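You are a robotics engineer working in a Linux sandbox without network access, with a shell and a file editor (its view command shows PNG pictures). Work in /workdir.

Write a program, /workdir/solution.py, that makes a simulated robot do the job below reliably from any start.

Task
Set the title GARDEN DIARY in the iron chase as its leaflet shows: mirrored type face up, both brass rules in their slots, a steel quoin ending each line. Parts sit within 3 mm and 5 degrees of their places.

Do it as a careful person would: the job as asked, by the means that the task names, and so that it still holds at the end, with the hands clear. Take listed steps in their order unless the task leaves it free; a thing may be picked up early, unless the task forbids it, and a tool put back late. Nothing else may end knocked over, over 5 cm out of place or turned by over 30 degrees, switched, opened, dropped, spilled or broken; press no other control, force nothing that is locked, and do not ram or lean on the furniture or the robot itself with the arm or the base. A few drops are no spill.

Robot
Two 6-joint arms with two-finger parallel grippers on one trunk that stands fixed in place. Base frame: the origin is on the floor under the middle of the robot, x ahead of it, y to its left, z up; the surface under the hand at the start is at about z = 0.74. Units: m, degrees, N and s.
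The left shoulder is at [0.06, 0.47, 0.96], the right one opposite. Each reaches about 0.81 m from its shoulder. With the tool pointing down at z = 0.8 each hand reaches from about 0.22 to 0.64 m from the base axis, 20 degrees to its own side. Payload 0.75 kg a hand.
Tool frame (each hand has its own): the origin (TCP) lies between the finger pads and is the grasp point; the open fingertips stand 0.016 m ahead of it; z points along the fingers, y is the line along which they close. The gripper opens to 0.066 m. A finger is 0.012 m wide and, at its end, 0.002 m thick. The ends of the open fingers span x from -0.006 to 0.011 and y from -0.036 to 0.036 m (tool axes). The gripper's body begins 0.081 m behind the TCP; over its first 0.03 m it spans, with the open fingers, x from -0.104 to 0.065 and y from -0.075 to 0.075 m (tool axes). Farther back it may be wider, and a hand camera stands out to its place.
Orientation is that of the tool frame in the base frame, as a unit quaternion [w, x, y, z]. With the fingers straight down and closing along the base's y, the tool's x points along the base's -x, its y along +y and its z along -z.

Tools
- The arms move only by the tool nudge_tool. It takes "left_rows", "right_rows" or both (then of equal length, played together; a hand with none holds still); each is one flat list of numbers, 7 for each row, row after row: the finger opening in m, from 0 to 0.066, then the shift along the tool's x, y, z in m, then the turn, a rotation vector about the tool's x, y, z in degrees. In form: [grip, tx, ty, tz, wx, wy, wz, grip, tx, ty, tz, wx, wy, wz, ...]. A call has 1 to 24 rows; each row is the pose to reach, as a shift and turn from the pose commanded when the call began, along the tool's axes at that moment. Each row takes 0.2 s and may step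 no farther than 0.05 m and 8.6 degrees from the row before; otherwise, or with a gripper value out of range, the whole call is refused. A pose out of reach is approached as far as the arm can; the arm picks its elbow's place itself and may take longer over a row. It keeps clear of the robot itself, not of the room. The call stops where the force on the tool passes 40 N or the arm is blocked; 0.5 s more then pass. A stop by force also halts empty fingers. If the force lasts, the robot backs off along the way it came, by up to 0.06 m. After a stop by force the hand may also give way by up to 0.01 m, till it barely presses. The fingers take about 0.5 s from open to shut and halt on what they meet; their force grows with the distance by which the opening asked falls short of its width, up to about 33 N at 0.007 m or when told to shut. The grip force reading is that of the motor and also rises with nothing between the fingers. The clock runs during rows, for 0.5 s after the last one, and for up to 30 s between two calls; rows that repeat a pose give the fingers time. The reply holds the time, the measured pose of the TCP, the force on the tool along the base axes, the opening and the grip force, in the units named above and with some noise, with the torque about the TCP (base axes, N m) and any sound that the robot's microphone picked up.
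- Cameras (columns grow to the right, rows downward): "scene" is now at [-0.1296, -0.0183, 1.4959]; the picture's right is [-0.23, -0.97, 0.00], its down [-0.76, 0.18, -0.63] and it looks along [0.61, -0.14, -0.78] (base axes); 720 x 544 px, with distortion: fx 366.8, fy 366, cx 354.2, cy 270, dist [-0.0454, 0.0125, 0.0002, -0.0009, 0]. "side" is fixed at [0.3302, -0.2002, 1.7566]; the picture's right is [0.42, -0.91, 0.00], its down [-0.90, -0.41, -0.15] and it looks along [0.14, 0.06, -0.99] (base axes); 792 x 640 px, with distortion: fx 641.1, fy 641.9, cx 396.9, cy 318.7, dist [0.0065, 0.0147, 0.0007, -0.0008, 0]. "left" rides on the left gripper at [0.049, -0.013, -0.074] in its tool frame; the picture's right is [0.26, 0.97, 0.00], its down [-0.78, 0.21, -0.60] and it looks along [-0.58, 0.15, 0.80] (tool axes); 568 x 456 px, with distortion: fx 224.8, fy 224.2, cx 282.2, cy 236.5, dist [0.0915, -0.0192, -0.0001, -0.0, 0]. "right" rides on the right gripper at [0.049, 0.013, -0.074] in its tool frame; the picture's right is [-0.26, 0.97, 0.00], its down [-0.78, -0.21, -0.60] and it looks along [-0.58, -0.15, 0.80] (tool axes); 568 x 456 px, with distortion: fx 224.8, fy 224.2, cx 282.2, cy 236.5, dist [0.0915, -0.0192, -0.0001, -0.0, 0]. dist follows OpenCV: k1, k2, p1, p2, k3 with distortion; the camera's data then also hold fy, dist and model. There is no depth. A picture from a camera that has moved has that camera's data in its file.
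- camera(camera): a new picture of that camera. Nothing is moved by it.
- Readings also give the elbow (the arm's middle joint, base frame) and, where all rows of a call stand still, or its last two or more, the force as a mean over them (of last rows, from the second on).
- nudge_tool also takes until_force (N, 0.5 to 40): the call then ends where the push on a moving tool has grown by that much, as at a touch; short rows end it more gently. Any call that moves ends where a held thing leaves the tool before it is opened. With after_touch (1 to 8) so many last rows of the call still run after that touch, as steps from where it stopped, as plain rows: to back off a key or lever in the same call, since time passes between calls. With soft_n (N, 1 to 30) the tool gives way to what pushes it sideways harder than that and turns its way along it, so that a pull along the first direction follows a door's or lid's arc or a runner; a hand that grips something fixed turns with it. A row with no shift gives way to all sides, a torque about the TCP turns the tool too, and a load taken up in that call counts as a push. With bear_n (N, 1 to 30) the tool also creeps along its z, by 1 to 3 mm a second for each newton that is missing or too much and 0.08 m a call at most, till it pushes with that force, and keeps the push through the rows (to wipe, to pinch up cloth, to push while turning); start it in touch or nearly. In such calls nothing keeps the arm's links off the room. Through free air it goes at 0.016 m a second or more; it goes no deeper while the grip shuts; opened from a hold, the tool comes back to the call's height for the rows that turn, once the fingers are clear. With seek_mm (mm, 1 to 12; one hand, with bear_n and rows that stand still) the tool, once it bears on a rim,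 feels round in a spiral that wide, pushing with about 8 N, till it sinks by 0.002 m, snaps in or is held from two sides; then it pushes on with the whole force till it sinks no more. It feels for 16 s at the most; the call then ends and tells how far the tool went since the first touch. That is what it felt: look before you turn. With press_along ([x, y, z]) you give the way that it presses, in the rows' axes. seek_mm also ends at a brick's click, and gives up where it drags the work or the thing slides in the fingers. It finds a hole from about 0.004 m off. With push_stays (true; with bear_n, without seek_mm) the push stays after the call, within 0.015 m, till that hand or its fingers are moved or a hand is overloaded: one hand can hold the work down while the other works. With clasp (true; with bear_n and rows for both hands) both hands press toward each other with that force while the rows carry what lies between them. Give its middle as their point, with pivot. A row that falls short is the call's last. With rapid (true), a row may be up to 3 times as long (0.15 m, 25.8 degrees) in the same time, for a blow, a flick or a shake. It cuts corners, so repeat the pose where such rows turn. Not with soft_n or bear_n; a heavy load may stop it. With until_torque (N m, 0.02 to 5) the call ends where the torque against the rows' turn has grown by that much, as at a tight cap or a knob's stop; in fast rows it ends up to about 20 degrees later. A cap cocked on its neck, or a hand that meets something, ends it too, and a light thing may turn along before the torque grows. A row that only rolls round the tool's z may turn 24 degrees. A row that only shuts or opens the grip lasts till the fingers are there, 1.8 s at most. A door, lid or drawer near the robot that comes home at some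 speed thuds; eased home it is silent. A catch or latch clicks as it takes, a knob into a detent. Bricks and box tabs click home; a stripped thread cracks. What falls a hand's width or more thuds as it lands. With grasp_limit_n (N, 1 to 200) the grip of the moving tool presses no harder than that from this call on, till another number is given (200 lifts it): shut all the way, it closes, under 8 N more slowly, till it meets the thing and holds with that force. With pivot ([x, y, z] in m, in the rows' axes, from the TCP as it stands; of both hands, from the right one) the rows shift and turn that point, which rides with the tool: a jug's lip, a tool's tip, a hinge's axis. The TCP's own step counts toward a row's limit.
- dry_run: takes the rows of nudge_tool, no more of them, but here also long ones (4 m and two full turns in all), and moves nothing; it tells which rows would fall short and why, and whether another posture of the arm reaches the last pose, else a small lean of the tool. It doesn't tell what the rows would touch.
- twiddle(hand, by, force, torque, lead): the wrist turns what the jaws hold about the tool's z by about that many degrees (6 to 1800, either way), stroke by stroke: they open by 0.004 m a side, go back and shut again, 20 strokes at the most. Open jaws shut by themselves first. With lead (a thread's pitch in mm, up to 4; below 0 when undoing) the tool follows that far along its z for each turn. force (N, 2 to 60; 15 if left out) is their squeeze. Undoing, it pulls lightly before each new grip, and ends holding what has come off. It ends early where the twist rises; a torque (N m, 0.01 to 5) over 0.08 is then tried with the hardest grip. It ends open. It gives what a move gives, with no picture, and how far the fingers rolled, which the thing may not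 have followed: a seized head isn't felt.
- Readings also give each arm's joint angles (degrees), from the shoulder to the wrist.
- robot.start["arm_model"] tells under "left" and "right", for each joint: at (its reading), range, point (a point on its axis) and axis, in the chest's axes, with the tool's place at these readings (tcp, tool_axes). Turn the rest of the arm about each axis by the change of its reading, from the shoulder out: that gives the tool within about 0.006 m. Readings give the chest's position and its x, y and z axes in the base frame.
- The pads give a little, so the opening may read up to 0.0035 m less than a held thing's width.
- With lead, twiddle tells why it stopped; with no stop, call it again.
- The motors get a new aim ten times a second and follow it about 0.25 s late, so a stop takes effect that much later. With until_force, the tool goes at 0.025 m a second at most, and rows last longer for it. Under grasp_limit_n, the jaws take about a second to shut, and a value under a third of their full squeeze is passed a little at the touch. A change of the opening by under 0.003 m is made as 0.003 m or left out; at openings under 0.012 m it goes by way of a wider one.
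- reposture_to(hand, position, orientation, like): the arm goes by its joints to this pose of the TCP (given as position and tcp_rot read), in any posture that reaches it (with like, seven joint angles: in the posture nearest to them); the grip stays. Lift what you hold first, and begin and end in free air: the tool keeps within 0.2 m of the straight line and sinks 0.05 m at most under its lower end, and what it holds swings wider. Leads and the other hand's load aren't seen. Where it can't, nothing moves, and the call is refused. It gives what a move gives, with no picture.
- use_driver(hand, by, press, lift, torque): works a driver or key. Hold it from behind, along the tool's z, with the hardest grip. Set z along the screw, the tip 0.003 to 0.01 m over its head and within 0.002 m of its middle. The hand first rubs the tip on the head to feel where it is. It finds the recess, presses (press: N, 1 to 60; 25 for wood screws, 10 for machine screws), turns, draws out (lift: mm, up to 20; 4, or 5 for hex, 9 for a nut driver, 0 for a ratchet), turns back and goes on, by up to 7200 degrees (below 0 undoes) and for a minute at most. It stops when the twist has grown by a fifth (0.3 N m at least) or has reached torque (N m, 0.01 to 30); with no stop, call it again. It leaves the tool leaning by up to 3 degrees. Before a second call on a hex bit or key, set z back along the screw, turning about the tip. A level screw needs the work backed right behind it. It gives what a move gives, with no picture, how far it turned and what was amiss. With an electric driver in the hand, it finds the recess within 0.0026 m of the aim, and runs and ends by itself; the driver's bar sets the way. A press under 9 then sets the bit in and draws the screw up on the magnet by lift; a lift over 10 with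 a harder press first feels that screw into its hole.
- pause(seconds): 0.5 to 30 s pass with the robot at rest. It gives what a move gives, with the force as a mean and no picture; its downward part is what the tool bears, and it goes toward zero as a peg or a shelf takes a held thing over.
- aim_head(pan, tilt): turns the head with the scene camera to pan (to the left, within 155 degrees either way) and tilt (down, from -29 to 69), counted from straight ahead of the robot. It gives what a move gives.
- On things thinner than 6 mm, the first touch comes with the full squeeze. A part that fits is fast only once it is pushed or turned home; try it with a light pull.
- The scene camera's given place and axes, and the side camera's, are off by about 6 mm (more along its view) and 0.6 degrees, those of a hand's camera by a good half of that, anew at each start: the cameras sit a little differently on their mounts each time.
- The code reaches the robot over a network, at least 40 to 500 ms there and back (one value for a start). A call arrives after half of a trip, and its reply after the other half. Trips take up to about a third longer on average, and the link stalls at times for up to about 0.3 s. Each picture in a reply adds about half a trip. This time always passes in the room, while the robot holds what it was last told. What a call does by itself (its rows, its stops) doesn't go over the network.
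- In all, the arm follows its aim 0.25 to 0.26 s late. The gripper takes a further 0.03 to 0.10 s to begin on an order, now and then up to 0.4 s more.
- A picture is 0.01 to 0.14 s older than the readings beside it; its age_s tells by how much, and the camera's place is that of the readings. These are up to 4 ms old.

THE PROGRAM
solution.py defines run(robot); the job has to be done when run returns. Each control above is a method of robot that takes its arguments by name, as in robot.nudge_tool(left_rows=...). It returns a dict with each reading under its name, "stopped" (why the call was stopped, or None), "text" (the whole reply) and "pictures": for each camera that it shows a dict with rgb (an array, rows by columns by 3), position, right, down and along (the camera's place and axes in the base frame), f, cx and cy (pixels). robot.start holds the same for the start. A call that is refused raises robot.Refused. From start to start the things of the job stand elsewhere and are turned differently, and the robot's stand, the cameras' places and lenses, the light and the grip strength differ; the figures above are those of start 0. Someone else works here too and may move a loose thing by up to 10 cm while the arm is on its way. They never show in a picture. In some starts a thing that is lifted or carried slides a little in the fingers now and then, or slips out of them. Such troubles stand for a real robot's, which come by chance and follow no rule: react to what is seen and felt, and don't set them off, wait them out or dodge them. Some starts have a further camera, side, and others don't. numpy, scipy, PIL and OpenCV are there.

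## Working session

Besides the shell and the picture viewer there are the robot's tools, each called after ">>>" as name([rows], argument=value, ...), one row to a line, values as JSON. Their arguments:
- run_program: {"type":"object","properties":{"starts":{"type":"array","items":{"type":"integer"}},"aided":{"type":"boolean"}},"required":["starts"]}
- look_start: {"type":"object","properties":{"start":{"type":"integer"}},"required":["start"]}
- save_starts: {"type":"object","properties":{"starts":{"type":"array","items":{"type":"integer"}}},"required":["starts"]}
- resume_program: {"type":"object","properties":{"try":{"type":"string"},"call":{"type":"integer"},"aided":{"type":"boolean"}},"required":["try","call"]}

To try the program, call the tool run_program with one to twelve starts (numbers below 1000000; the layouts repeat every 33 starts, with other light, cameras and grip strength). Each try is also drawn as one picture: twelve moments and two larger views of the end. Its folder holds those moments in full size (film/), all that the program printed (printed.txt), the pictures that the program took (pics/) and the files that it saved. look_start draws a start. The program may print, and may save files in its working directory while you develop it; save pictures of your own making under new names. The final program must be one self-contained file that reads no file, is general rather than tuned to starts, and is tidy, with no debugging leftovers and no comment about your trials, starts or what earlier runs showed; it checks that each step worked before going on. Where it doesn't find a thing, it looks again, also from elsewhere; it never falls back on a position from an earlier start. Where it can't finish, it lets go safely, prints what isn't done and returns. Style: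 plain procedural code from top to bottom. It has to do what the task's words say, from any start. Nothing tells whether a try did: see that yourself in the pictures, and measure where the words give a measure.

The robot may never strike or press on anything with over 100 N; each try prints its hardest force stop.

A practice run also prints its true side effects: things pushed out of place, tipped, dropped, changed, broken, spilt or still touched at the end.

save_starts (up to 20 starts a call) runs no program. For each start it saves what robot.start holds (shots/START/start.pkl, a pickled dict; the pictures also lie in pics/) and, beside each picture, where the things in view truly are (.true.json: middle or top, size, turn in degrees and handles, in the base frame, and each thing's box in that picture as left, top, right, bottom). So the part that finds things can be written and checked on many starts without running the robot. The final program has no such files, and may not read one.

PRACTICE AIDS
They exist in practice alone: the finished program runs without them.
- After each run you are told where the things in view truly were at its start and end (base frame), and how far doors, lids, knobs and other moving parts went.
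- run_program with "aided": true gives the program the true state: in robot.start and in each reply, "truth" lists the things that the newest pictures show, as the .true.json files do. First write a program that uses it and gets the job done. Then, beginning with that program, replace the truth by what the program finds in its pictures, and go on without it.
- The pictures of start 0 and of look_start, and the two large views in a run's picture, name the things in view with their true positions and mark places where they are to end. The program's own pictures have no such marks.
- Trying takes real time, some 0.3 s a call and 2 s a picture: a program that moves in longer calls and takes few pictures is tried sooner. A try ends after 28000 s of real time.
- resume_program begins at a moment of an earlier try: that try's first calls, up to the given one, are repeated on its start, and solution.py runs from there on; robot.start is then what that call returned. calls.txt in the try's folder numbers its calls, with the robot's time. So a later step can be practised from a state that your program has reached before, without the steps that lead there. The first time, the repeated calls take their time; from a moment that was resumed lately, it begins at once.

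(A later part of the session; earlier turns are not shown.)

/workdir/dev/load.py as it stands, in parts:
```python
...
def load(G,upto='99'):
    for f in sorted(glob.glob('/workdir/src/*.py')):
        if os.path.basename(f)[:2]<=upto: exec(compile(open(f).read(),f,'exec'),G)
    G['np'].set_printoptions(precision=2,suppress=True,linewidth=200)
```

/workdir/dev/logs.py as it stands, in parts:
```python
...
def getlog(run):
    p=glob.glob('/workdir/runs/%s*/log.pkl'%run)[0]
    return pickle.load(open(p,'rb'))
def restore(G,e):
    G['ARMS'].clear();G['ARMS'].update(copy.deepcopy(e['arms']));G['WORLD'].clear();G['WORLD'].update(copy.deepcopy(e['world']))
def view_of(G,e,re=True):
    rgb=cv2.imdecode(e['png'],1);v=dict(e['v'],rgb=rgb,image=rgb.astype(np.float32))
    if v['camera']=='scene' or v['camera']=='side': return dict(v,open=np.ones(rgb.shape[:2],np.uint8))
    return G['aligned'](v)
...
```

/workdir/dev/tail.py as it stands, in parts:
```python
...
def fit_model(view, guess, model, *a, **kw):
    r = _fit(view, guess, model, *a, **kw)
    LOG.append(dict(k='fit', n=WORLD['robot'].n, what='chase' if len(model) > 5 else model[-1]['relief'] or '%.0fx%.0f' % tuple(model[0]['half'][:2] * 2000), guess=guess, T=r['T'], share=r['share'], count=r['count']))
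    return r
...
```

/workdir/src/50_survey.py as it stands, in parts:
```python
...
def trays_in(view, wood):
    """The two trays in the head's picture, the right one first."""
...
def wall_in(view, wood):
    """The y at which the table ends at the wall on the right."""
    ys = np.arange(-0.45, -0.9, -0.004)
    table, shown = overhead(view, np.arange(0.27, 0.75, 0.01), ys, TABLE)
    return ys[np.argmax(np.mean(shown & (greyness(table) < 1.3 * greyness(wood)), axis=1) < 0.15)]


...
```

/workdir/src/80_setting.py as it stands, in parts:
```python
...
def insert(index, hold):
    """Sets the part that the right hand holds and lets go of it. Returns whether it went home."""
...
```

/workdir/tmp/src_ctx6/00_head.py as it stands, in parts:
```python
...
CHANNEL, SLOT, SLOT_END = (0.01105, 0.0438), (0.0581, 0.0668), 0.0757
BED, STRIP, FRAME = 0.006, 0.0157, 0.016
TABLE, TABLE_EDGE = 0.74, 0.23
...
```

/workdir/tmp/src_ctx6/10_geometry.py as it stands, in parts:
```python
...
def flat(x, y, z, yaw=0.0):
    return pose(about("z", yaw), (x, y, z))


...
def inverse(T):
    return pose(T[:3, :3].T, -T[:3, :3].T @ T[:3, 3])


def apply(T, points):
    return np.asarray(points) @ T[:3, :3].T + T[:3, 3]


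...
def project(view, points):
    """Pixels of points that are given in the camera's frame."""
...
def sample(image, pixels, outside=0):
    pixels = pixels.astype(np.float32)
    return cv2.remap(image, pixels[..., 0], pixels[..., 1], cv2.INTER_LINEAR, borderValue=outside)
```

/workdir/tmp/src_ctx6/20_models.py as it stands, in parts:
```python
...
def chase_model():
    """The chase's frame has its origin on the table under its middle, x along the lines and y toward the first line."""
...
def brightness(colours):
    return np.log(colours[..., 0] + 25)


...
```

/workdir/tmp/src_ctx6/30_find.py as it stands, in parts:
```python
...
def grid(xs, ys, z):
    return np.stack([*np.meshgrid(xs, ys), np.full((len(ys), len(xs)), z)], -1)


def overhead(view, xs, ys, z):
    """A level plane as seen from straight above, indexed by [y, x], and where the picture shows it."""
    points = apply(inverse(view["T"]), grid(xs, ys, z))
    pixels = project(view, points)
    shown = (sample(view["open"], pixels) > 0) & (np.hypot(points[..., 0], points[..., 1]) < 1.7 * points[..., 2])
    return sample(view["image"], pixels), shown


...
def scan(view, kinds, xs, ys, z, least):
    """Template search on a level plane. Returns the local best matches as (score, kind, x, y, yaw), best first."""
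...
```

>>> run_program(starts=[200,201,203,204,205,206,207,208,209,218,220,226])

```text
start 200: the program ran to its end; ended at 1235 s after 515 calls; force stops 0; side effects: none; picture: runs/030_start200/film.png
truly, at the start (base frame, m): iron chase middle [0.523, -0.114, 0.748], turned -90.0 degrees; letter g type middle [0.587, 0.14, 0.756], turned -95.0 degrees; letter a type middle [0.568, -0.304, 0.756], turned -96.0 degrees; letter r type middle [0.655, 0.086, 0.756], turned -97.0 degrees; letter d type middle [0.636, -0.358, 0.756], turned -85.0 degrees; letter e type middle [0.519, 0.195, 0.756], turned -86.0 degrees; letter n type middle [0.5, -0.357, 0.756], turned -91.0 degrees; leaf ornament middle [0.5, -0.411, 0.756], turned -97.0 degrees; letter d type middle [0.519, 0.087, 0.756], turned -90.0 degrees; letter i type middle [0.636, -0.304, 0.756], turned -86.0 degrees; letter a type middle [0.587, 0.194, 0.756], turned -88.0 degrees; letter r type middle [0.568, -0.412, 0.756], turned -92.0 degrees; letter y type middle [0.519, 0.141, 0.756], turned -90.0 degrees; leaf ornament middle [0.568, -0.358, 0.756], turned -92.0 degrees; brass rule middle [0.59, -0.462, 0.756], turned 0.0 degrees; steel quoin middle [0.587, 0.086, 0.755], turned -94.0 degrees
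truly, at the end (base frame, m): iron chase middle [0.409, -0.158, 0.748], turned -96.0 degrees; letter g type middle [0.429, -0.23, 0.758], turned -96.0 degrees; letter a type middle [0.432, -0.204, 0.758], turned -96.0 degrees; letter r type middle [0.384, -0.143, 0.758], turned -96.0 degrees; letter d type middle [0.437, -0.159, 0.758], turned -96.0 degrees; letter e type middle [0.439, -0.139, 0.758], turned -96.0 degrees; letter n type middle [0.442, -0.114, 0.758], turned -96.0 degrees; leaf ornament middle [0.375, -0.228, 0.758], turned -96.0 degrees; letter d type middle [0.377, -0.208, 0.758], turned -96.0 degrees; letter i type middle [0.379, -0.19, 0.758], turned -96.0 degrees; letter a type middle [0.381, -0.17, 0.758], turned -96.0 degrees; letter r type middle [0.435, -0.181, 0.758], turned -96.0 degrees; letter y type middle [0.386, -0.123, 0.758], turned -96.0 degrees; leaf ornament middle [0.388, -0.104, 0.758], turned -96.0 degrees; brass rule middle [0.472, -0.165, 0.758], turned -96.0 degrees; steel quoin middle [0.39, -0.084, 0.757], turned -96.0 degrees
All parts are set.
calls 515 pics 109 real 1230 cpu 85

start 201: the program ran to its end; ended at 20 s after 14 calls; force stops 0; side effects: none; picture: runs/030_start201/film.png
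truly, at the start (base frame, m): iron chase middle [0.652, -0.099, 0.748], turned -7.0 degrees; letter g type middle [0.494, 0.134, 0.756], turned -94.0 degrees; letter a type middle [0.573, -0.295, 0.756], turned -120.0 degrees; letter r type middle [0.563, 0.08, 0.756], turned -96.0 degrees; letter d type middle [0.613, -0.372, 0.756], turned -109.0 degrees; letter e type middle [0.426, 0.187, 0.756], turned -86.0 degrees; letter n type middle [0.489, -0.316, 0.756], turned -115.0 degrees; leaf ornament middle [0.467, -0.366, 0.756], turned -121.0 degrees; letter d type middle [0.427, 0.079, 0.756], turned -90.0 degrees; letter i type middle [0.635, -0.323, 0.756], turned -110.0 degrees; letter a type middle [0.494, 0.188, 0.756], turned -88.0 degrees; letter r type middle [0.529, -0.394, 0.756], turned -116.0 degrees; letter y type middle [0.426, 0.133, 0.756], turned -89.0 degrees; leaf ornament middle [0.551, -0.344, 0.756], turned -116.0 degrees; brass rule middle [0.529, -0.448, 0.756], turned -24.0 degrees; steel quoin middle [0.495, 0.08, 0.755], turned -93.0 degrees
truly, at the end (base frame, m): iron chase middle [0.652, -0.099, 0.748], turned -7.0 degrees; letter g type middle [0.494, 0.134, 0.756], turned -94.0 degrees; letter a type middle [0.573, -0.295, 0.756], turned -120.0 degrees; letter r type middle [0.563, 0.08, 0.756], turned -96.0 degrees; letter d type middle [0.613, -0.372, 0.756], turned -109.0 degrees; letter e type middle [0.426, 0.187, 0.756], turned -86.0 degrees; letter n type middle [0.489, -0.316, 0.756], turned -115.0 degrees; leaf ornament middle [0.467, -0.366, 0.756], turned -121.0 degrees; letter d type middle [0.427, 0.079, 0.756], turned -90.0 degrees; letter i type middle [0.635, -0.323, 0.756], turned -110.0 degrees; letter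 a type middle [0.494, 0.188, 0.756], turned -88.0 degrees; letter r type middle [0.529, -0.394, 0.756], turned -116.0 degrees; letter y type middle [0.426, 0.133, 0.756], turned -89.0 degrees; leaf ornament middle [0.551, -0.344, 0.756], turned -116.0 degrees; brass rule middle [0.529, -0.448, 0.756], turned -24.0 degrees; steel quoin middle [0.495, 0.08, 0.755], turned -93.0 degrees
Stopped before the last check: the chase and the two trays were not found
Not set, or not seen seated: G (part 1), A (part 2), R (part 3), D (part 4), E (part 5), N (part 6), leaf (part 7), D (part 8), I (part 9), A (part 10), R (part 11), Y (part 12), leaf (part 13), rule (part 14), rule (part 15), quoin (part 16), quoin (part 17)
calls 14 pics 5 real 18 cpu 3

start 203: the program ran to its end; ended at 936 s after 447 calls; force stops 0; side effects: none; picture: runs/030_start203/film.png
truly, at the start (base frame, m): iron chase middle [0.521, -0.162, 0.748], turned -91.0 degrees; letter g type middle [0.447, 0.08, 0.756], turned -76.0 degrees; letter a type middle [0.393, -0.344, 0.756], turned -88.0 degrees; letter r type middle [0.529, 0.051, 0.756], turned -78.0 degrees; letter d type middle [0.468, -0.389, 0.756], turned -77.0 degrees; letter e type middle [0.365, 0.109, 0.756], turned -67.0 degrees; letter n type middle [0.333, -0.406, 0.756], turned -84.0 degrees; leaf ornament middle [0.34, -0.46, 0.756], turned -89.0 degrees; letter d type middle [0.4, 0.007, 0.756], turned -71.0 degrees; letter i type middle [0.461, -0.335, 0.756], turned -78.0 degrees; letter a type middle [0.429, 0.131, 0.756], turned -69.0 degrees; letter r type middle [0.407, -0.451, 0.756], turned -84.0 degrees; letter y type middle [0.383, 0.058, 0.756], turned -71.0 degrees; leaf ornament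 middle [0.4, -0.398, 0.756], turned -84.0 degrees; brass rule middle [0.435, -0.498, 0.756], turned 7.0 degrees; steel quoin middle [0.465, 0.029, 0.755], turned -75.0 degrees
truly, at the end (base frame, m): iron chase middle [0.415, -0.16, 0.748], turned -95.0 degrees; letter g type middle [0.436, -0.232, 0.758], turned -95.0 degrees; letter a type middle [0.438, -0.206, 0.758], turned -95.0 degrees; letter r type middle [0.389, -0.149, 0.758], turned -95.0 degrees; letter d type middle [0.442, -0.161, 0.758], turned -95.0 degrees; letter e type middle [0.445, -0.141, 0.758], turned -95.0 degrees; letter n type middle [0.447, -0.116, 0.758], turned -95.0 degrees; leaf ornament middle [0.381, -0.231, 0.758], turned -95.0 degrees; letter d type middle [0.383, -0.211, 0.758], turned -95.0 degrees; letter i type middle [0.385, -0.193, 0.758], turned -95.0 degrees; letter a type middle [0.387, -0.173, 0.758], turned -95.0 degrees; letter r type middle [0.44, -0.183, 0.758], turned -95.0 degrees; letter y type middle [0.391, -0.128, 0.758], turned -95.0 degrees; leaf ornament middle [0.393, -0.106, 0.758], turned -95.0 degrees; brass rule middle [0.477, -0.165, 0.758], turned 85.0 degrees; steel quoin middle [0.395, -0.087, 0.757], turned -95.0 degrees
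All parts are set.
calls 447 pics 100 real 1047 cpu 85

start 204: the program ran to its end; ended at 1038 s after 500 calls; force stops 0; side effects: none; picture: runs/030_start204/film.png
truly, at the start (base frame, m): iron chase middle [0.533, -0.087, 0.748], turned -91.0 degrees; letter g type middle [0.45, 0.123, 0.756], turned -91.0 degrees; letter a type middle [0.53, -0.303, 0.756], turned -99.0 degrees; letter r type middle [0.521, 0.074, 0.756], turned -93.0 degrees; letter d type middle [0.595, -0.361, 0.756], turned -88.0 degrees; letter e type middle [0.378, 0.173, 0.756], turned -83.0 degrees; letter n type middle [0.459, -0.353, 0.756], turned -94.0 degrees; leaf ornament middle [0.456, -0.407, 0.756], turned -100.0 degrees; letter d type middle [0.385, 0.065, 0.756], turned -87.0 degrees; letter i type middle [0.598, -0.307, 0.756], turned -89.0 degrees; letter a type middle [0.446, 0.177, 0.756], turned -85.0 degrees; letter r type middle [0.524, -0.411, 0.756], turned -95.0 degrees; letter y type middle [0.382, 0.119, 0.756], turned -86.0 degrees; leaf ornament middle [0.527, -0.357, 0.756], turned -95.0 degrees; brass rule middle [0.543, -0.462, 0.756], turned -3.0 degrees; steel quoin middle [0.453, 0.069, 0.755], turned -91.0 degrees
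truly, at the end (base frame, m): iron chase middle [0.404, -0.146, 0.748], turned -97.0 degrees; letter g type middle [0.424, -0.219, 0.758], turned -97.0 degrees; letter a type middle [0.426, -0.193, 0.758], turned -97.0 degrees; letter r type middle [0.378, -0.135, 0.758], turned -97.0 degrees; letter d type middle [0.432, -0.148, 0.758], turned -97.0 degrees; letter e type middle [0.434, -0.127, 0.758], turned -97.0 degrees; letter n type middle [0.437, -0.103, 0.758], turned -97.0 degrees; leaf ornament middle [0.369, -0.216, 0.758], turned -97.0 degrees; letter d type middle [0.371, -0.196, 0.758], turned -97.0 degrees; letter i type middle [0.373, -0.178, 0.758], turned -97.0 degrees; letter a type middle [0.375, -0.158, 0.758], turned -97.0 degrees; letter r type middle [0.429, -0.169, 0.758], turned -97.0 degrees; letter y type middle [0.381, -0.112, 0.758], turned -97.0 degrees; leaf ornament middle [0.383, -0.092, 0.758], turned -96.0 degrees; brass rule middle [0.467, -0.153, 0.758], turned -97.0 degrees; steel quoin middle [0.386, -0.073, 0.757], turned -96.0 degrees
All parts are set.
calls 500 pics 108 real 1143 cpu 89

start 205: the program ran to its end; ended at 1086 s after 487 calls; force stops 0; side effects: none; picture: runs/030_start205/film.png
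truly, at the start (base frame, m): iron chase middle [0.489, -0.098, 0.748], turned -96.0 degrees; letter g type middle [0.522, 0.148, 0.756], turned -104.0 degrees; letter a type middle [0.456, -0.285, 0.756], turned -112.0 degrees; letter r type middle [0.58, 0.083, 0.756], turned -106.0 degrees; letter d type middle [0.505, -0.356, 0.756], turned -101.0 degrees; letter e type middle [0.464, 0.212, 0.756], turned -96.0 degrees; letter n type middle [0.375, -0.318, 0.756], turned -108.0 degrees; leaf ornament middle [0.36, -0.369, 0.756], turned -113.0 degrees; letter d type middle [0.446, 0.106, 0.756], turned -100.0 degrees; letter i type middle [0.521, -0.304, 0.756], turned -102.0 degrees; letter a type middle [0.531, 0.201, 0.756], turned -98.0 degrees; letter r type middle [0.425, -0.389, 0.756], turned -108.0 degrees; letter y type middle [0.455, 0.159, 0.756], turned -100.0 degrees; leaf ornament middle [0.44, -0.337, 0.756], turned -108.0 degrees; brass rule middle [0.432, -0.443, 0.756], turned -16.0 degrees; steel quoin middle [0.513, 0.094, 0.755], turned -104.0 degrees
truly, at the end (base frame, m): iron chase middle [0.396, -0.121, 0.748], turned -100.0 degrees; letter g type middle [0.41, -0.195, 0.758], turned -100.0 degrees; letter a type middle [0.415, -0.169, 0.758], turned -100.0 degrees; letter r type middle [0.371, -0.105, 0.758], turned -101.0 degrees; letter d type middle [0.423, -0.124, 0.758], turned -100.0 degrees; letter e type middle [0.427, -0.104, 0.758], turned -100.0 degrees; letter n type middle [0.431, -0.082, 0.758], turned -100.0 degrees; leaf ornament middle [0.356, -0.188, 0.758], turned -100.0 degrees; letter d type middle [0.36, -0.169, 0.758], turned -100.0 degrees; letter i type middle [0.363, -0.151, 0.758], turned -100.0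 degrees; letter a type middle [0.367, -0.131, 0.758], turned -100.0 degrees; letter r type middle [0.42, -0.146, 0.758], turned -100.0 degrees; letter y type middle [0.375, -0.085, 0.758], turned -101.0 degrees; leaf ornament middle [0.378, -0.065, 0.758], turned -100.0 degrees; brass rule middle [0.458, -0.132, 0.758], turned -101.0 degrees; steel quoin middle [0.382, -0.046, 0.757], turned -100.0 degrees
All parts are set.
calls 487 pics 110 real 1140 cpu 102

start 206: the program ran to its end; ended at 1136 s after 482 calls; force stops 0; side effects: none; picture: runs/030_start206/film.png
truly, at the start (base frame, m): iron chase middle [0.399, -0.153, 0.748], turned -179.0 degrees; letter g type middle [0.445, 0.104, 0.756], turned -96.0 degrees; letter a type middle [0.393, -0.381, 0.756], turned -71.0 degrees; letter r type middle [0.512, 0.049, 0.756], turned -98.0 degrees; letter d type middle [0.477, -0.401, 0.756], turned -60.0 degrees; letter e type middle [0.379, 0.16, 0.756], turned -88.0 degrees; letter n type middle [0.354, -0.458, 0.756], turned -66.0 degrees; leaf ornament middle [0.376, -0.507, 0.756], turned -72.0 degrees; letter d type middle [0.376, 0.052, 0.756], turned -92.0 degrees; letter i type middle [0.455, -0.352, 0.756], turned -61.0 degrees; letter a type middle [0.447, 0.158, 0.756], turned -90.0 degrees; letter r type middle [0.438, -0.479, 0.756], turned -67.0 degrees; letter y type middle [0.377, 0.106, 0.756], turned -91.0 degrees; leaf ornament middle [0.415, -0.43, 0.756], turned -67.0 degrees; brass rule middle [0.479, -0.515, 0.756], turned 25.0 degrees; steel quoin middle [0.444, 0.05, 0.755], turned -96.0 degrees
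truly, at the end (base frame, m): iron chase middle [0.399, -0.153, 0.748], turned -179.0 degrees; letter g type middle [0.329, -0.181, 0.758], turned -179.0 degrees; letter a type middle [0.355, -0.181, 0.758], turned -179.0 degrees; letter r type middle [0.407, -0.125, 0.758], turned -179.0 degrees; letter d type middle [0.401, -0.18, 0.758], turned -179.0 degrees; letter e type middle [0.424, -0.18, 0.758], turned -180.0 degrees; letter n type middle [0.446, -0.18, 0.758], turned -180.0 degrees; leaf ornament middle [0.325, -0.126, 0.758], turned -179.0 degrees; letter d type middle [0.345, -0.126, 0.758], turned -179.0 degrees; letter i type middle [0.363, -0.126, 0.758], turned -179.0 degrees; letter a type middle [0.384, -0.126, 0.758], turned -179.0 degrees; letter r type middle [0.379, -0.18, 0.758], turned -179.0 degrees; letter y type middle [0.431, -0.125, 0.758], turned -179.0 degrees; leaf ornament middle [0.45, -0.125, 0.758], turned -179.0 degrees; brass rule middle [0.4, -0.215, 0.758], turned 1.0 degrees; steel quoin middle [0.47, -0.125, 0.757], turned -179.0 degrees
All parts are set.
calls 482 pics 105 real 1143 cpu 84

start 207: the program ran to its end; ended at 992 s after 506 calls; force stops 0; side effects: none; picture: runs/030_start207/film.png
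truly, at the start (base frame, m): iron chase middle [0.482, -0.147, 0.748], turned -95.0 degrees; letter g type middle [0.477, 0.11, 0.756], turned -97.0 degrees; letter a type middle [0.456, -0.345, 0.756], turned -112.0 degrees; letter r type middle [0.543, 0.054, 0.756], turned -99.0 degrees; letter d type middle [0.506, -0.416, 0.756], turned -101.0 degrees; letter e type middle [0.411, 0.167, 0.756], turned -88.0 degrees; letter n type middle [0.376, -0.377, 0.756], turned -108.0 degrees; leaf ornament middle [0.36, -0.429, 0.756], turned -113.0 degrees; letter d type middle [0.407, 0.059, 0.756], turned -92.0 degrees; letter i type middle [0.522, -0.364, 0.756], turned -102.0 degrees; letter a type middle [0.479, 0.164, 0.756], turned -90.0 degrees; letter r type middle [0.426, -0.448, 0.756], turned -108.0 degrees; letter y type middle [0.409, 0.113, 0.756], turned -92.0 degrees; leaf ornament middle [0.441, -0.397, 0.756], turned -108.0 degrees; brass rule middle [0.433, -0.503, 0.756], turned -16.0 degrees; steel quoin middle [0.475, 0.056, 0.755], turned -96.0 degrees
truly, at the end (base frame, m): iron chase middle [0.434, -0.174, 0.748], turned -98.0 degrees; letter g type middle [0.451, -0.247, 0.758], turned -98.0 degrees; letter a type middle [0.455, -0.222, 0.758], turned -99.0 degrees; letter r type middle [0.409, -0.162, 0.758], turned -98.0 degrees; letter d type middle [0.462, -0.177, 0.758], turned -99.0 degrees; letter e type middle [0.465, -0.156, 0.758], turned -99.0 degrees; letter n type middle [0.468, -0.132, 0.758], turned -98.0 degrees; leaf ornament middle [0.397, -0.243, 0.758], turned -98.0 degrees; letter d type middle [0.399, -0.223, 0.758], turned -98.0 degrees; letter i type middle [0.402, -0.205, 0.758], turned -98.0 degrees; letter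 a type middle [0.405, -0.185, 0.758], turned -98.0 degrees; letter r type middle [0.459, -0.198, 0.758], turned -99.0 degrees; letter y type middle [0.412, -0.139, 0.758], turned -99.0 degrees; leaf ornament middle [0.415, -0.119, 0.758], turned -98.0 degrees; brass rule middle [0.496, -0.183, 0.758], turned -99.0 degrees; steel quoin middle [0.418, -0.1, 0.757], turned -98.0 degrees
STOPPED 60 stopped in row 17 (left hand): the held thing left the tool; the commanded pose is now the measured one
STOPPED 343 stopped in row 8 (right hand): the held thing left the tool; the commanded pose is now the measured one
All parts are set.
calls 506 pics 109 real 1065 cpu 86

start 208: the program ran to its end; ended at 972 s after 482 calls; force stops 0; side effects: none; picture: runs/030_start208/film.png
truly, at the start (base frame, m): iron chase middle [0.529, -0.101, 0.748], turned -82.0 degrees; letter g type middle [0.574, 0.155, 0.756], turned -96.0 degrees; letter a type middle [0.467, -0.285, 0.756], turned -109.0 degrees; letter r type middle [0.64, 0.1, 0.756], turned -98.0 degrees; letter d type middle [0.521, -0.353, 0.756], turned -97.0 degrees; letter e type middle [0.507, 0.211, 0.756], turned -88.0 degrees; letter n type middle [0.388, -0.322, 0.756], turned -104.0 degrees; leaf ornament middle [0.376, -0.375, 0.756], turned -110.0 degrees; letter d type middle [0.505, 0.103, 0.756], turned -92.0 degrees; letter i type middle [0.533, -0.3, 0.756], turned -99.0 degrees; letter a type middle [0.575, 0.209, 0.756], turned -90.0 degrees; letter r type middle [0.442, -0.39, 0.756], turned -105.0 degrees; letter y type middle [0.506, 0.157, 0.756], turned -91.0 degrees; leaf ornament middle [0.454, -0.338, 0.756], turned -105.0 degrees; brass rule middle [0.452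, -0.444, 0.756], turned -13.0 degrees; steel quoin middle [0.572, 0.101, 0.755], turned -96.0 degrees
truly, at the end (base frame, m): iron chase middle [0.349, -0.104, 0.748], turned -84.0 degrees; letter g type middle [0.383, -0.171, 0.758], turned -84.0 degrees; letter a type middle [0.381, -0.145, 0.758], turned -84.0 degrees; letter r type middle [0.321, -0.099, 0.758], turned -84.0 degrees; letter d type middle [0.376, -0.1, 0.758], turned -84.0 degrees; letter e type middle [0.374, -0.08, 0.758], turned -84.0 degrees; letter n type middle [0.372, -0.055, 0.758], turned -84.0 degrees; leaf ornament middle [0.33, -0.18, 0.758], turned -84.0 degrees; letter d type middle [0.328, -0.16, 0.758], turned -84.0 degrees; letter i type middle [0.326, -0.142, 0.758], turned -84.0 degrees; letter a type middle [0.324, -0.122, 0.758], turned -84.0 degrees; letter r type middle [0.378, -0.122, 0.758], turned -84.0 degrees; letter y type middle [0.319, -0.078, 0.758], turned -84.0 degrees; leaf ornament middle [0.317, -0.056, 0.758], turned -84.0 degrees; brass rule middle [0.411, -0.098, 0.758], turned -84.0 degrees; steel quoin middle [0.315, -0.036, 0.757], turned -84.0 degrees
All parts are set.
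calls 482 pics 107 real 1064 cpu 86

start 209: the program ran to its end; ended at 1285 s after 573 calls; force stops 0; side effects: none; picture: runs/030_start209/film.png
truly, at the start (base frame, m): iron chase middle [0.386, -0.103, 0.748], turned -169.0 degrees; letter g type middle [0.509, 0.142, 0.756], turned -97.0 degrees; letter a type middle [0.457, -0.291, 0.756], turned -85.0 degrees; letter r type middle [0.575, 0.085, 0.756], turned -99.0 degrees; letter d type middle [0.534, -0.332, 0.756], turned -74.0 degrees; letter e type middle [0.443, 0.198, 0.756], turned -88.0 degrees; letter n type middle [0.4, -0.357, 0.756], turned -81.0 degrees; leaf ornament middle [0.41, -0.41, 0.756], turned -86.0 degrees; letter d type middle [0.439, 0.09, 0.756], turned -92.0 degrees; letter i type middle [0.524, -0.279, 0.756], turned -75.0 degrees; letter a type middle [0.51, 0.196, 0.756], turned -90.0 degrees; letter r type middle [0.477, -0.397, 0.756], turned -81.0 degrees; letter y type middle [0.441, 0.144, 0.756], turned -92.0 degrees; leaf ornament middle [0.467, -0.344, 0.756], turned -81.0 degrees; brass rule middle [0.508, -0.443, 0.756], turned 10.0 degrees; steel quoin middle [0.507, 0.088, 0.755], turned -96.0 degrees
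truly, at the end (base frame, m): iron chase middle [0.386, -0.103, 0.748], turned -169.0 degrees; letter g type middle [0.322, -0.142, 0.758], turned -169.0 degrees; letter a type middle [0.348, -0.137, 0.758], turned -169.0 degrees; letter r type middle [0.39, -0.074, 0.758], turned -169.0 degrees; letter d type middle [0.393, -0.129, 0.758], turned -169.0 degrees; letter e type middle [0.413, -0.125, 0.758], turned -169.0 degrees; letter n type middle [0.437, -0.121, 0.758], turned -169.0 degrees; leaf ornament middle [0.309, -0.089, 0.758], turned -169.0 degrees; letter d type middle [0.329, -0.085, 0.758], turned -169.0 degrees; letter i type middle [0.346, -0.082, 0.758], turned -169.0 degrees; letter a type middle [0.366, -0.078, 0.758], turned -169.0 degrees; letter r type middle [0.371, -0.133, 0.758], turned -169.0 degrees; letter y type middle [0.41, -0.07, 0.758], turned -169.0 degrees; leaf ornament middle [0.432, -0.066, 0.758], turned -169.0 degrees; brass rule middle [0.398, -0.164, 0.758], turned 10.0 degrees; steel quoin middle [0.451, -0.063, 0.757], turned -169.0 degrees
All parts are set.
calls 573 pics 115 real 1284 cpu 84

start 218: the program ran to its end; ended at 1239 s after 581 calls; force stops 0; side effects: none; picture: runs/030_start218/film.png
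truly, at the start (base frame, m): iron chase middle [0.439, -0.113, 0.748], turned 0.0 degrees; letter g type middle [0.566, 0.123, 0.756], turned -99.0 degrees; letter a type middle [0.589, -0.287, 0.756], turned -109.0 degrees; letter r type middle [0.63, 0.064, 0.756], turned -101.0 degrees; letter d type middle [0.642, -0.356, 0.756], turned -98.0 degrees; letter e type middle [0.502, 0.182, 0.756], turned -91.0 degrees; letter n type middle [0.51, -0.324, 0.756], turned -105.0 degrees; leaf ornament middle [0.498, -0.376, 0.756], turned -110.0 degrees; letter d type middle [0.494, 0.074, 0.756], turned -95.0 degrees; letter i type middle [0.655, -0.303, 0.756], turned -99.0 degrees; letter a type middle [0.57, 0.177, 0.756], turned -93.0 degrees; letter r type middle [0.564, -0.392, 0.756], turned -105.0 degrees; letter y type middle [0.498, 0.128, 0.756], turned -94.0 degrees; leaf ornament middle [0.576, -0.34, 0.756], turned -105.0 degrees; brass rule middle [0.573, -0.446, 0.756], turned -14.0 degrees; steel quoin middle [0.562, 0.069, 0.755], turned -98.0 degrees
truly, at the end (base frame, m): iron chase middle [0.397, -0.138, 0.748], turned -2.0 degrees; letter g type middle [0.468, -0.113, 0.758], turned -2.0 degrees; letter a type middle [0.439, -0.112, 0.758], turned -2.0 degrees; letter r type middle [0.385, -0.165, 0.758], turned -2.0 degrees; letter d type middle [0.394, -0.11, 0.758], turned -2.0 degrees; letter e type middle [0.373, -0.11, 0.758], turned -2.0 degrees; letter n type middle [0.351, -0.11, 0.758], turned -2.0 degrees; leaf ornament middle [0.47, -0.167, 0.758], turned -2.0 degrees; letter d type middle [0.45, -0.167, 0.758], turned -2.0 degrees; letter i type middle [0.43, -0.166, 0.758], turned -2.0 degrees; letter a type middle [0.408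, -0.165, 0.758], turned -2.0 degrees; letter r type middle [0.415, -0.111, 0.758], turned -2.0 degrees; letter y type middle [0.364, -0.164, 0.758], turned -2.0 degrees; leaf ornament middle [0.344, -0.164, 0.758], turned -2.0 degrees; brass rule middle [0.399, -0.075, 0.758], turned -2.0 degrees; steel quoin middle [0.325, -0.163, 0.757], turned -2.0 degrees
All parts are set.
calls 581 pics 123 real 1272 cpu 100

start 220: the program ran to its end; ended at 1133 s after 533 calls; force stops 0; side effects: none; picture: runs/030_start220/film.png
truly, at the start (base frame, m): iron chase middle [0.625, -0.153, 0.748], turned 101.0 degrees; letter g type middle [0.511, 0.096, 0.756], turned -83.0 degrees; letter a type middle [0.541, -0.317, 0.756], turned -98.0 degrees; letter r type middle [0.588, 0.058, 0.756], turned -85.0 degrees; letter d type middle [0.607, -0.374, 0.756], turned -87.0 degrees; letter e type middle [0.433, 0.135, 0.756], turned -74.0 degrees; letter n type middle [0.471, -0.369, 0.756], turned -94.0 degrees; leaf ornament middle [0.469, -0.423, 0.756], turned -99.0 degrees; letter d type middle [0.455, 0.03, 0.756], turned -78.0 degrees; letter i type middle [0.609, -0.32, 0.756], turned -88.0 degrees; letter a type middle [0.499, 0.149, 0.756], turned -76.0 degrees; letter r type middle [0.537, -0.425, 0.756], turned -94.0 degrees; letter y type middle [0.444, 0.082, 0.756], turned -78.0 degrees; leaf ornament middle [0.539, -0.371, 0.756], turned -94.0 degrees; brass rule middle [0.557, -0.476, 0.756], turned -2.0 degrees; steel quoin middle [0.522, 0.044, 0.755], turned -82.0 degrees
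truly, at the end (base frame, m): iron chase middle [0.392, -0.14, 0.748], turned 97.0 degrees; letter g type middle [0.357, -0.074, 0.758], turned 97.0 degrees; letter a type middle [0.36, -0.099, 0.758], turned 97.0 degrees; letter r type middle [0.421, -0.148, 0.758], turned 97.0 degrees; letter d type middle [0.366, -0.146, 0.758], turned 97.0 degrees; letter e type middle [0.368, -0.167, 0.758], turned 98.0 degrees; letter n type middle [0.371, -0.19, 0.758], turned 97.0 degrees; leaf ornament middle [0.411, -0.063, 0.758], turned 97.0 degrees; letter d type middle [0.413, -0.083, 0.758], turned 97.0 degrees; letter i type middle [0.416, -0.101, 0.758], turned 97.0 degrees; letter a type middle [0.418, -0.121, 0.758], turned 97.0 degrees; letter r type middle [0.363, -0.123, 0.758], turned 97.0 degrees; letter y type middle [0.424, -0.168, 0.758], turned 97.0 degrees; leaf ornament middle [0.426, -0.188, 0.758], turned 97.0 degrees; brass rule middle [0.33, -0.148, 0.758], turned 97.0 degrees; steel quoin middle [0.428, -0.207, 0.757], turned 97.0 degrees
All parts are set.
calls 533 pics 115 real 1178 cpu 82

start 226: the program ran to its end; ended at 1176 s after 544 calls; force stops 0; side effects: none; picture: runs/030_start226/film.png
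truly, at the start (base frame, m): iron chase middle [0.552, -0.149, 0.748], turned 102.0 degrees; letter g type middle [0.531, 0.096, 0.756], turned -95.0 degrees; letter a type middle [0.533, -0.355, 0.756], turned -107.0 degrees; letter r type middle [0.599, 0.042, 0.756], turned -97.0 degrees; letter d type middle [0.59, -0.42, 0.756], turned -95.0 degrees; letter e type middle [0.463, 0.15, 0.756], turned -86.0 degrees; letter n type middle [0.456, -0.395, 0.756], turned -102.0 degrees; leaf ornament middle [0.446, -0.448, 0.756], turned -107.0 degrees; letter d type middle [0.463, 0.042, 0.756], turned -90.0 degrees; letter i type middle [0.6, -0.367, 0.756], turned -97.0 degrees; letter a type middle [0.531, 0.15, 0.756], turned -88.0 degrees; letter r type middle [0.513, -0.461, 0.756], turned -103.0 degrees; letter y type middle [0.463, 0.096, 0.756], turned -90.0 degrees; leaf ornament middle [0.523, -0.408, 0.756], turned -103.0 degrees; brass rule middle [0.525, -0.514, 0.756], turned -11.0 degrees; steel quoin middle [0.531, 0.042, 0.755], turned -94.0 degrees
truly, at the end (base frame, m): iron chase middle [0.438, -0.179, 0.748], turned 98.0 degrees; letter g type middle [0.401, -0.114, 0.758], turned 98.0 degrees; letter a type middle [0.405, -0.139, 0.758], turned 98.0 degrees; letter r type middle [0.467, -0.184, 0.758], turned 99.0 degrees; letter d type middle [0.412, -0.184, 0.758], turned 98.0 degrees; letter e type middle [0.415, -0.207, 0.758], turned 99.0 degrees; letter n type middle [0.418, -0.229, 0.758], turned 99.0 degrees; leaf ornament middle [0.454, -0.102, 0.758], turned 98.0 degrees; letter d type middle [0.458, -0.122, 0.758], turned 98.0 degrees; letter i type middle [0.46, -0.14, 0.758], turned 98.0 degrees; letter a type middle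 [0.463, -0.16, 0.758], turned 98.0 degrees; letter r type middle [0.408, -0.163, 0.758], turned 98.0 degrees; letter y type middle [0.47, -0.207, 0.758], turned 99.0 degrees; leaf ornament middle [0.473, -0.226, 0.758], turned 99.0 degrees; brass rule middle [0.377, -0.188, 0.758], turned 98.0 degrees; steel quoin middle [0.476, -0.245, 0.757], turned 99.0 degrees
All parts are set.
calls 544 pics 117 real 1213 cpu 86
```

```bash
cd /workdir && export OPENBLAS_NUM_THREADS=1; python3 dev/sum.py 030 | cut -c1-700; python3 dev/endv.py 030_start20[0345678]; cp tmp/a.png tmp/e1.png; python3 dev/endv.py 030_start209 030_start21 030_start22; cp tmp/a.png tmp/e2.png; ls runs/030_start201/pics
```

```text
030_start200 38 fc(525,-116); 52 fc(412,-159); 144 nopick E; 149 search E 2v; 367 ins13 x2 True; 493 mend12; 500 mend10; 508 mend5
030_start201 
030_start203 38 fc(527,-165); 52 fc(421,-162); 435 mend12; 442 mend5
030_start204 38 fc(536,-87); 46 fc(474,-131); 58 fc(407,-146); 437 ins16 x2 True; 479 mend12; 486 mend11; 493 mend5
030_start205 53 fc(494,-96); 66 fc(402,-119); 108 fc(402,-119); 475 mend12; 482 mend10
030_start206 38 fc(402,-154); 351 fc(402,-154); 451 mend12; 458 mend11; 465 mend5; 472 mend4
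030_start207 38 fc(481,-154); 50 fc(433,-180); 60 STOP(the held thing left th); 63 search G 1v; 127 seat3 None; 172 unsettled; 343 STOP(the held thing left th); 343 ins13 x0 False; 345 search rule 1v; 414 unsettled; 414 nopick quoin; 483 mend12; 491 mend11; 499 mend5
030_start208 38 fc(530,-104); 55 fc(350,-106); 333 unsettled; 398 nopick quoin; 403 nopick quoin; 470 mend12; 477 mend5
030_start209 38 fc(389,-104); 179 ins5 x2 True; 214 nopick D; 217 search D 1v; 318 unsettled; 430 fc(389,-104); 442 seat14 [-5.4 -0.4  1.5  0.1  4.  -0.1]; 444 seat14 [-3.8 -0.4  0.7 -0.   5.5 -0. ]; 446 seat14 [-5.   0.   3.3 -0.1  6.3  0. ]; 455 fc(389,-104); 559 mend12; 567 mend5
030_start218 51 fc(450,-113); 63 fc(407,-137); 240 nopick I; 508 mend12; 515 mend11; 525 mend10; 533 mend9; 541 mend8; 549 mend5; 556 mend4; 564 mend1
030_start220 38 fc(623,-156); 57 fc(391,-141); 183 fc(391,-141); 330 fc(390,-141); 432 fc(390,-141); 484 mend12; 492 mend11; 499 mend10; 506 mend5; 513 mend4; 520 mend3
030_start226 38 fc(546,-150); 52 fc(433,-182); 67 nopick G; 72 search G 2v; 200 fc(433,-182); 332 unsettled; 454 fc(433,-182); 504 mend12; 511 mend11; 519 mend10; 526 mend5; 533 mend4
000_left.json
000_left.png
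000_right.json
000_right.png
000_scene.json
000_scene.png
000_side.json
000_side.png
005_scene.json
005_scene.png
007_scene.json
007_scene.png
009_scene.json
009_scene.png
011_scene.json
011_scene.png
013_scene.json
013_scene.png
```

View /workdir/tmp/e1.png

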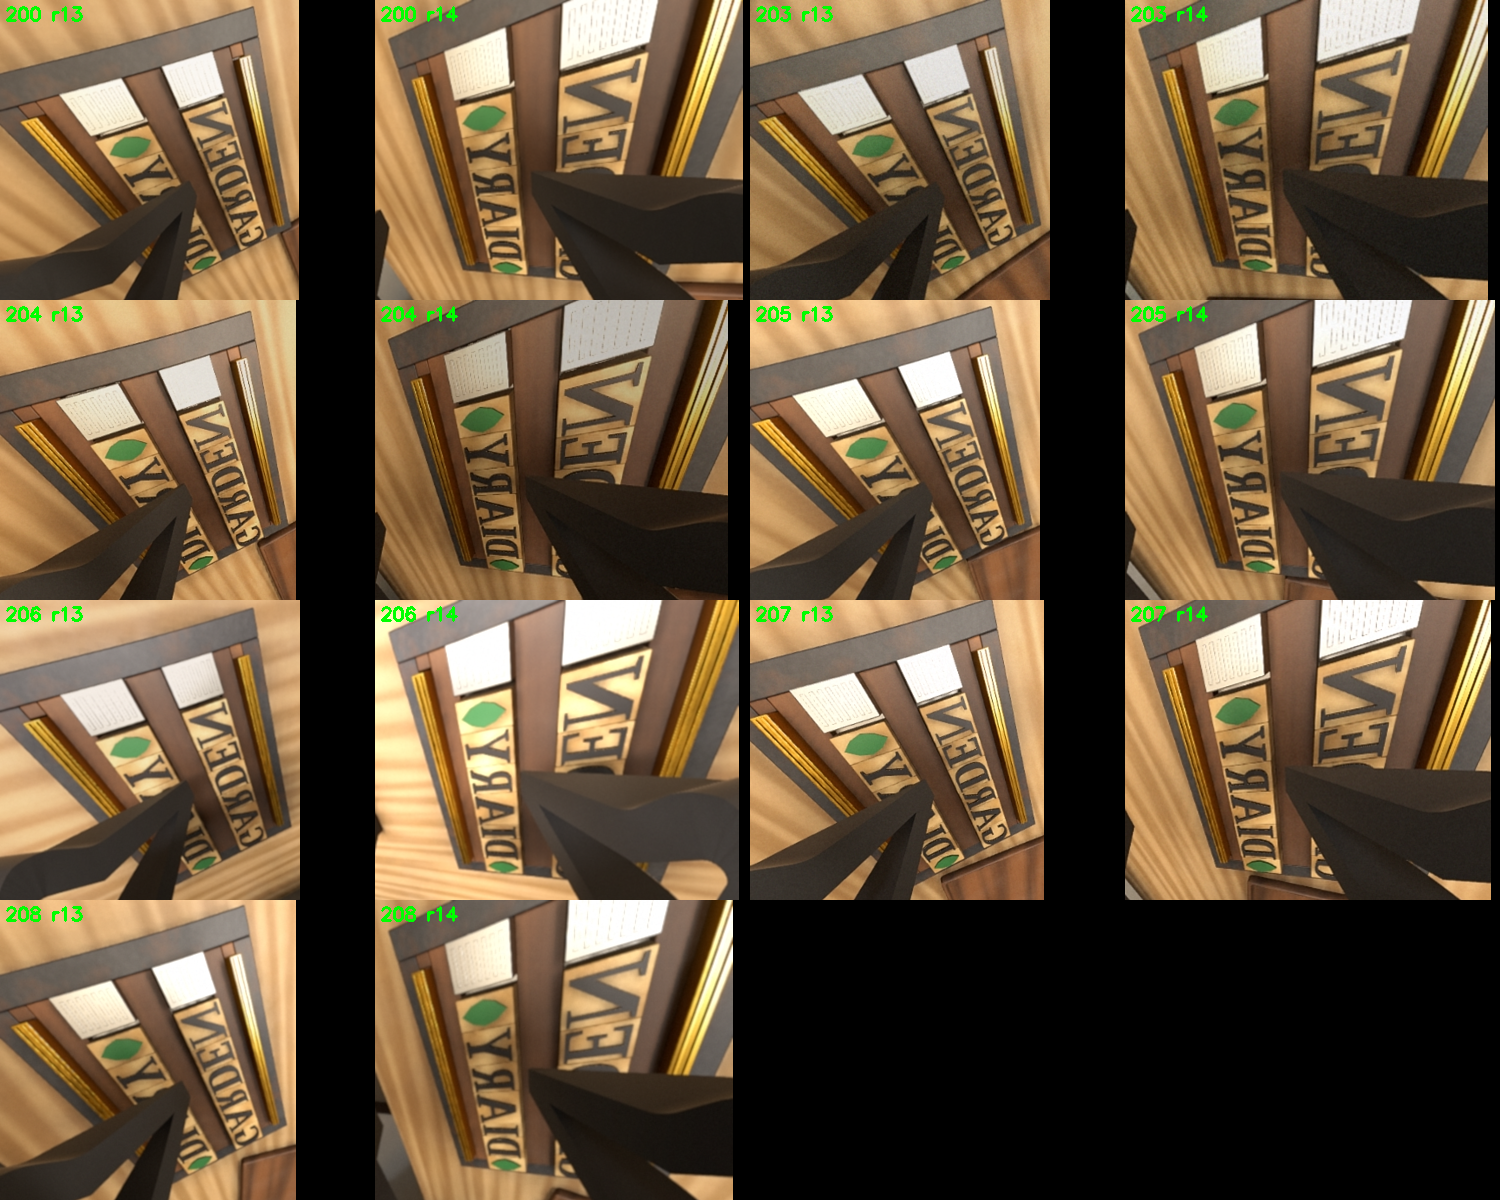

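View /workdir/tmp/e2.png

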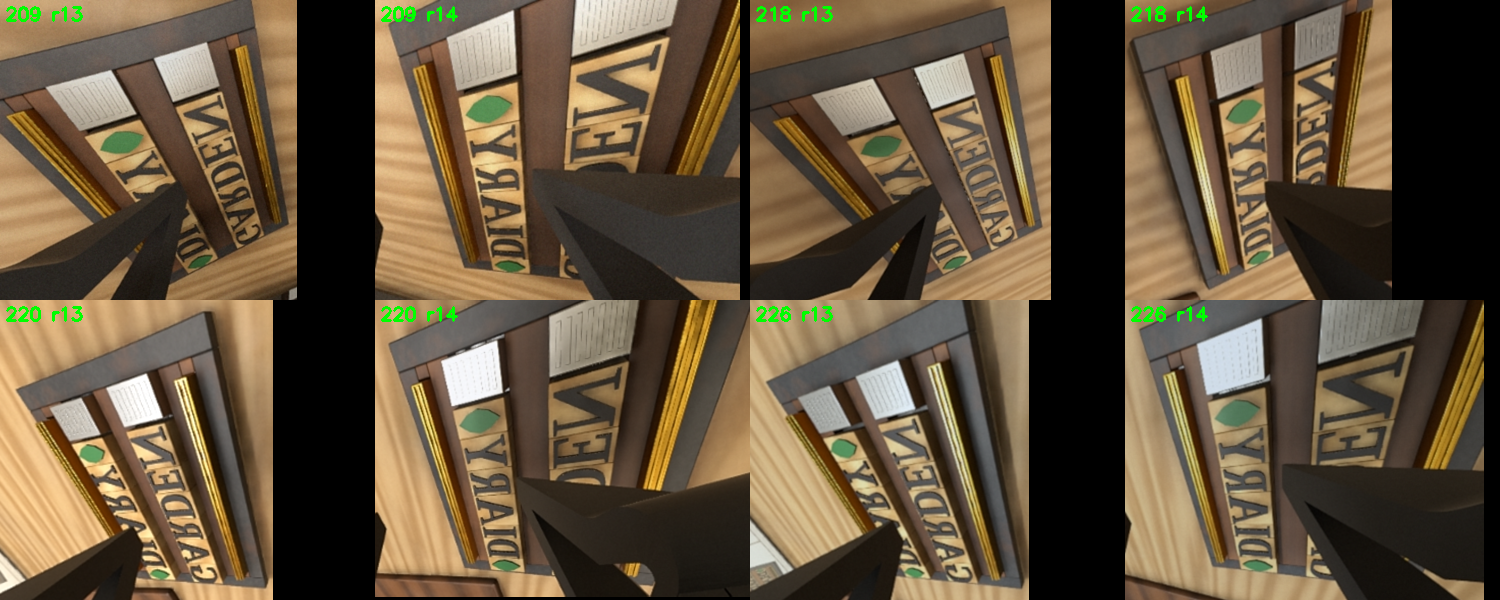

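```bash
cd /workdir && export OPENBLAS_NUM_THREADS=1 && cat dev/logs.py dev/load.py; cat > tmp/s1.py <<'E'
import sys;sys.path.insert(0,'/workdir/dev');from load import *;load(globals());from logs import *
L=getlog('030_start201')
for e in [e for e in L['log'] if e['k']=='view']:
    restore(globals(),e);view=view_of(globals(),e)
    wood = np.median(overhead(view, np.arange(0.245, 0.29, 0.005), np.arange(-0.45, 0.2, 0.005), TABLE)[0], axis=(0, 1))
    print(e['n'],wood,[T[:2,3].round(3) for T in trays_in(view,wood)],wall_in(view,wood))
    but_paper = dict(view, open=cv2.erode((view["image"][..., 2] < 0.75 * wood[0]).astype(np.uint8), np.ones((3, 3))))
    for s, _, x, y, yaw in scan(but_paper, ["chase"], np.arange(0.25, 0.8, 0.005), np.arange(-0.55, 0.35, 0.005), TABLE + FRAME, 0.3)[:3]:
        fit = fit_model(view, inverse(view["T"]) @ flat(x, y, TABLE, yaw), chase_model(),(0.01, 0.01, 0.002, 0.005, 0.005, 0.1), (4, 2), spacing=0.005)
        strips = grid(np.linspace(-0.07, 0.07, 29), np.array([1, -1]) * (CHANNEL[1] + SLOT[0]) / 2, STRIP)
        first, second = np.median(brightness(sample(view["image"], project(view, apply(fit["T"], strips)))), axis=1)
        print('   %.2f %.3f %.3f %.0f share %.2f d %.3f'%(s,x,y,yaw,fit['share'],first-second))
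    if e['n']==6: cv2.imwrite('tmp/a.png',cv2.resize(view['rgb'][60:360,130:560,::-1],None,fx=2.5,fy=2.5,interpolation=cv2.INTER_CUBIC))
E
python3 tmp/s1.py
```

```text
import pickle,cv2,numpy as np,copy,json,glob
def getlog(run):
    p=glob.glob('/workdir/runs/%s*/log.pkl'%run)[0]
    return pickle.load(open(p,'rb'))
def restore(G,e):
    G['ARMS'].clear();G['ARMS'].update(copy.deepcopy(e['arms']));G['WORLD'].clear();G['WORLD'].update(copy.deepcopy(e['world']))
def view_of(G,e,re=True):
    rgb=cv2.imdecode(e['png'],1);v=dict(e['v'],rgb=rgb,image=rgb.astype(np.float32))
    if v['camera']=='scene' or v['camera']=='side': return dict(v,open=np.ones(rgb.shape[:2],np.uint8))
    return G['aligned'](v)
def truth(s):
    out={}
    for f in glob.glob('/workdir/shots/%d/pics/*.true.json'%(s%33)):
        for t in json.load(open(f))['things']: out[json.dumps(t.get('name'))+str(t.get('centre'))]=t
    return list(out.values())
import glob,pickle,os,sys,time
def load(G,upto='99'):
    for f in sorted(glob.glob('/workdir/src/*.py')):
        if os.path.basename(f)[:2]<=upto: exec(compile(open(f).read(),f,'exec'),G)
    G['np'].set_printoptions(precision=2,suppress=True,linewidth=200)
4 [254.11 213.4  149.08] [array([ 0.57, -0.39]), array([0.53, 0.15])] -0.45
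   0.79 0.650 -0.105 171 share 0.77 d 0.210
   0.33 0.520 0.235 177 share 0.12 d -0.199
   0.33 0.525 -0.460 156 share 0.07 d 0.230
6 [253.94 211.62 147.91] [array([ 0.57, -0.39]), array([0.53, 0.16])] -0.45
   0.80 0.650 -0.105 171 share 0.78 d 0.218
   0.35 0.525 -0.460 156 share 0.09 d 0.281
   0.33 0.575 0.165 90 share 0.17 d -0.028
8 [254.06 213.55 148.9 ] [array([ 0.57, -0.4 ]), array([0.53, 0.15])] -0.45
   0.76 0.655 -0.110 174 share 0.78 d 0.218
   0.34 0.530 -0.470 156 share 0.07 d 0.267
   0.34 0.575 0.160 90 share 0.13 d -0.050
10 [254.12 212.37 148.13] [array([ 0.57, -0.39]), array([0.53, 0.16])] -0.45
   0.79 0.645 -0.105 171 share 0.79 d 0.216
   0.34 0.695 -0.210 171 share 0.02 d 0.196
   0.33 0.520 -0.460 156 share 0.07 d 0.262
12 [254.02 212.6  148.51] [array([ 0.58, -0.4 ]), array([0.54, 0.15])] -0.45
   0.80 0.655 -0.110 171 share 0.73 d 0.211
   0.40 0.640 -0.200 168 share 0.13 d 0.167
   0.34 0.530 -0.465 156 share 0.07 d 0.259
```

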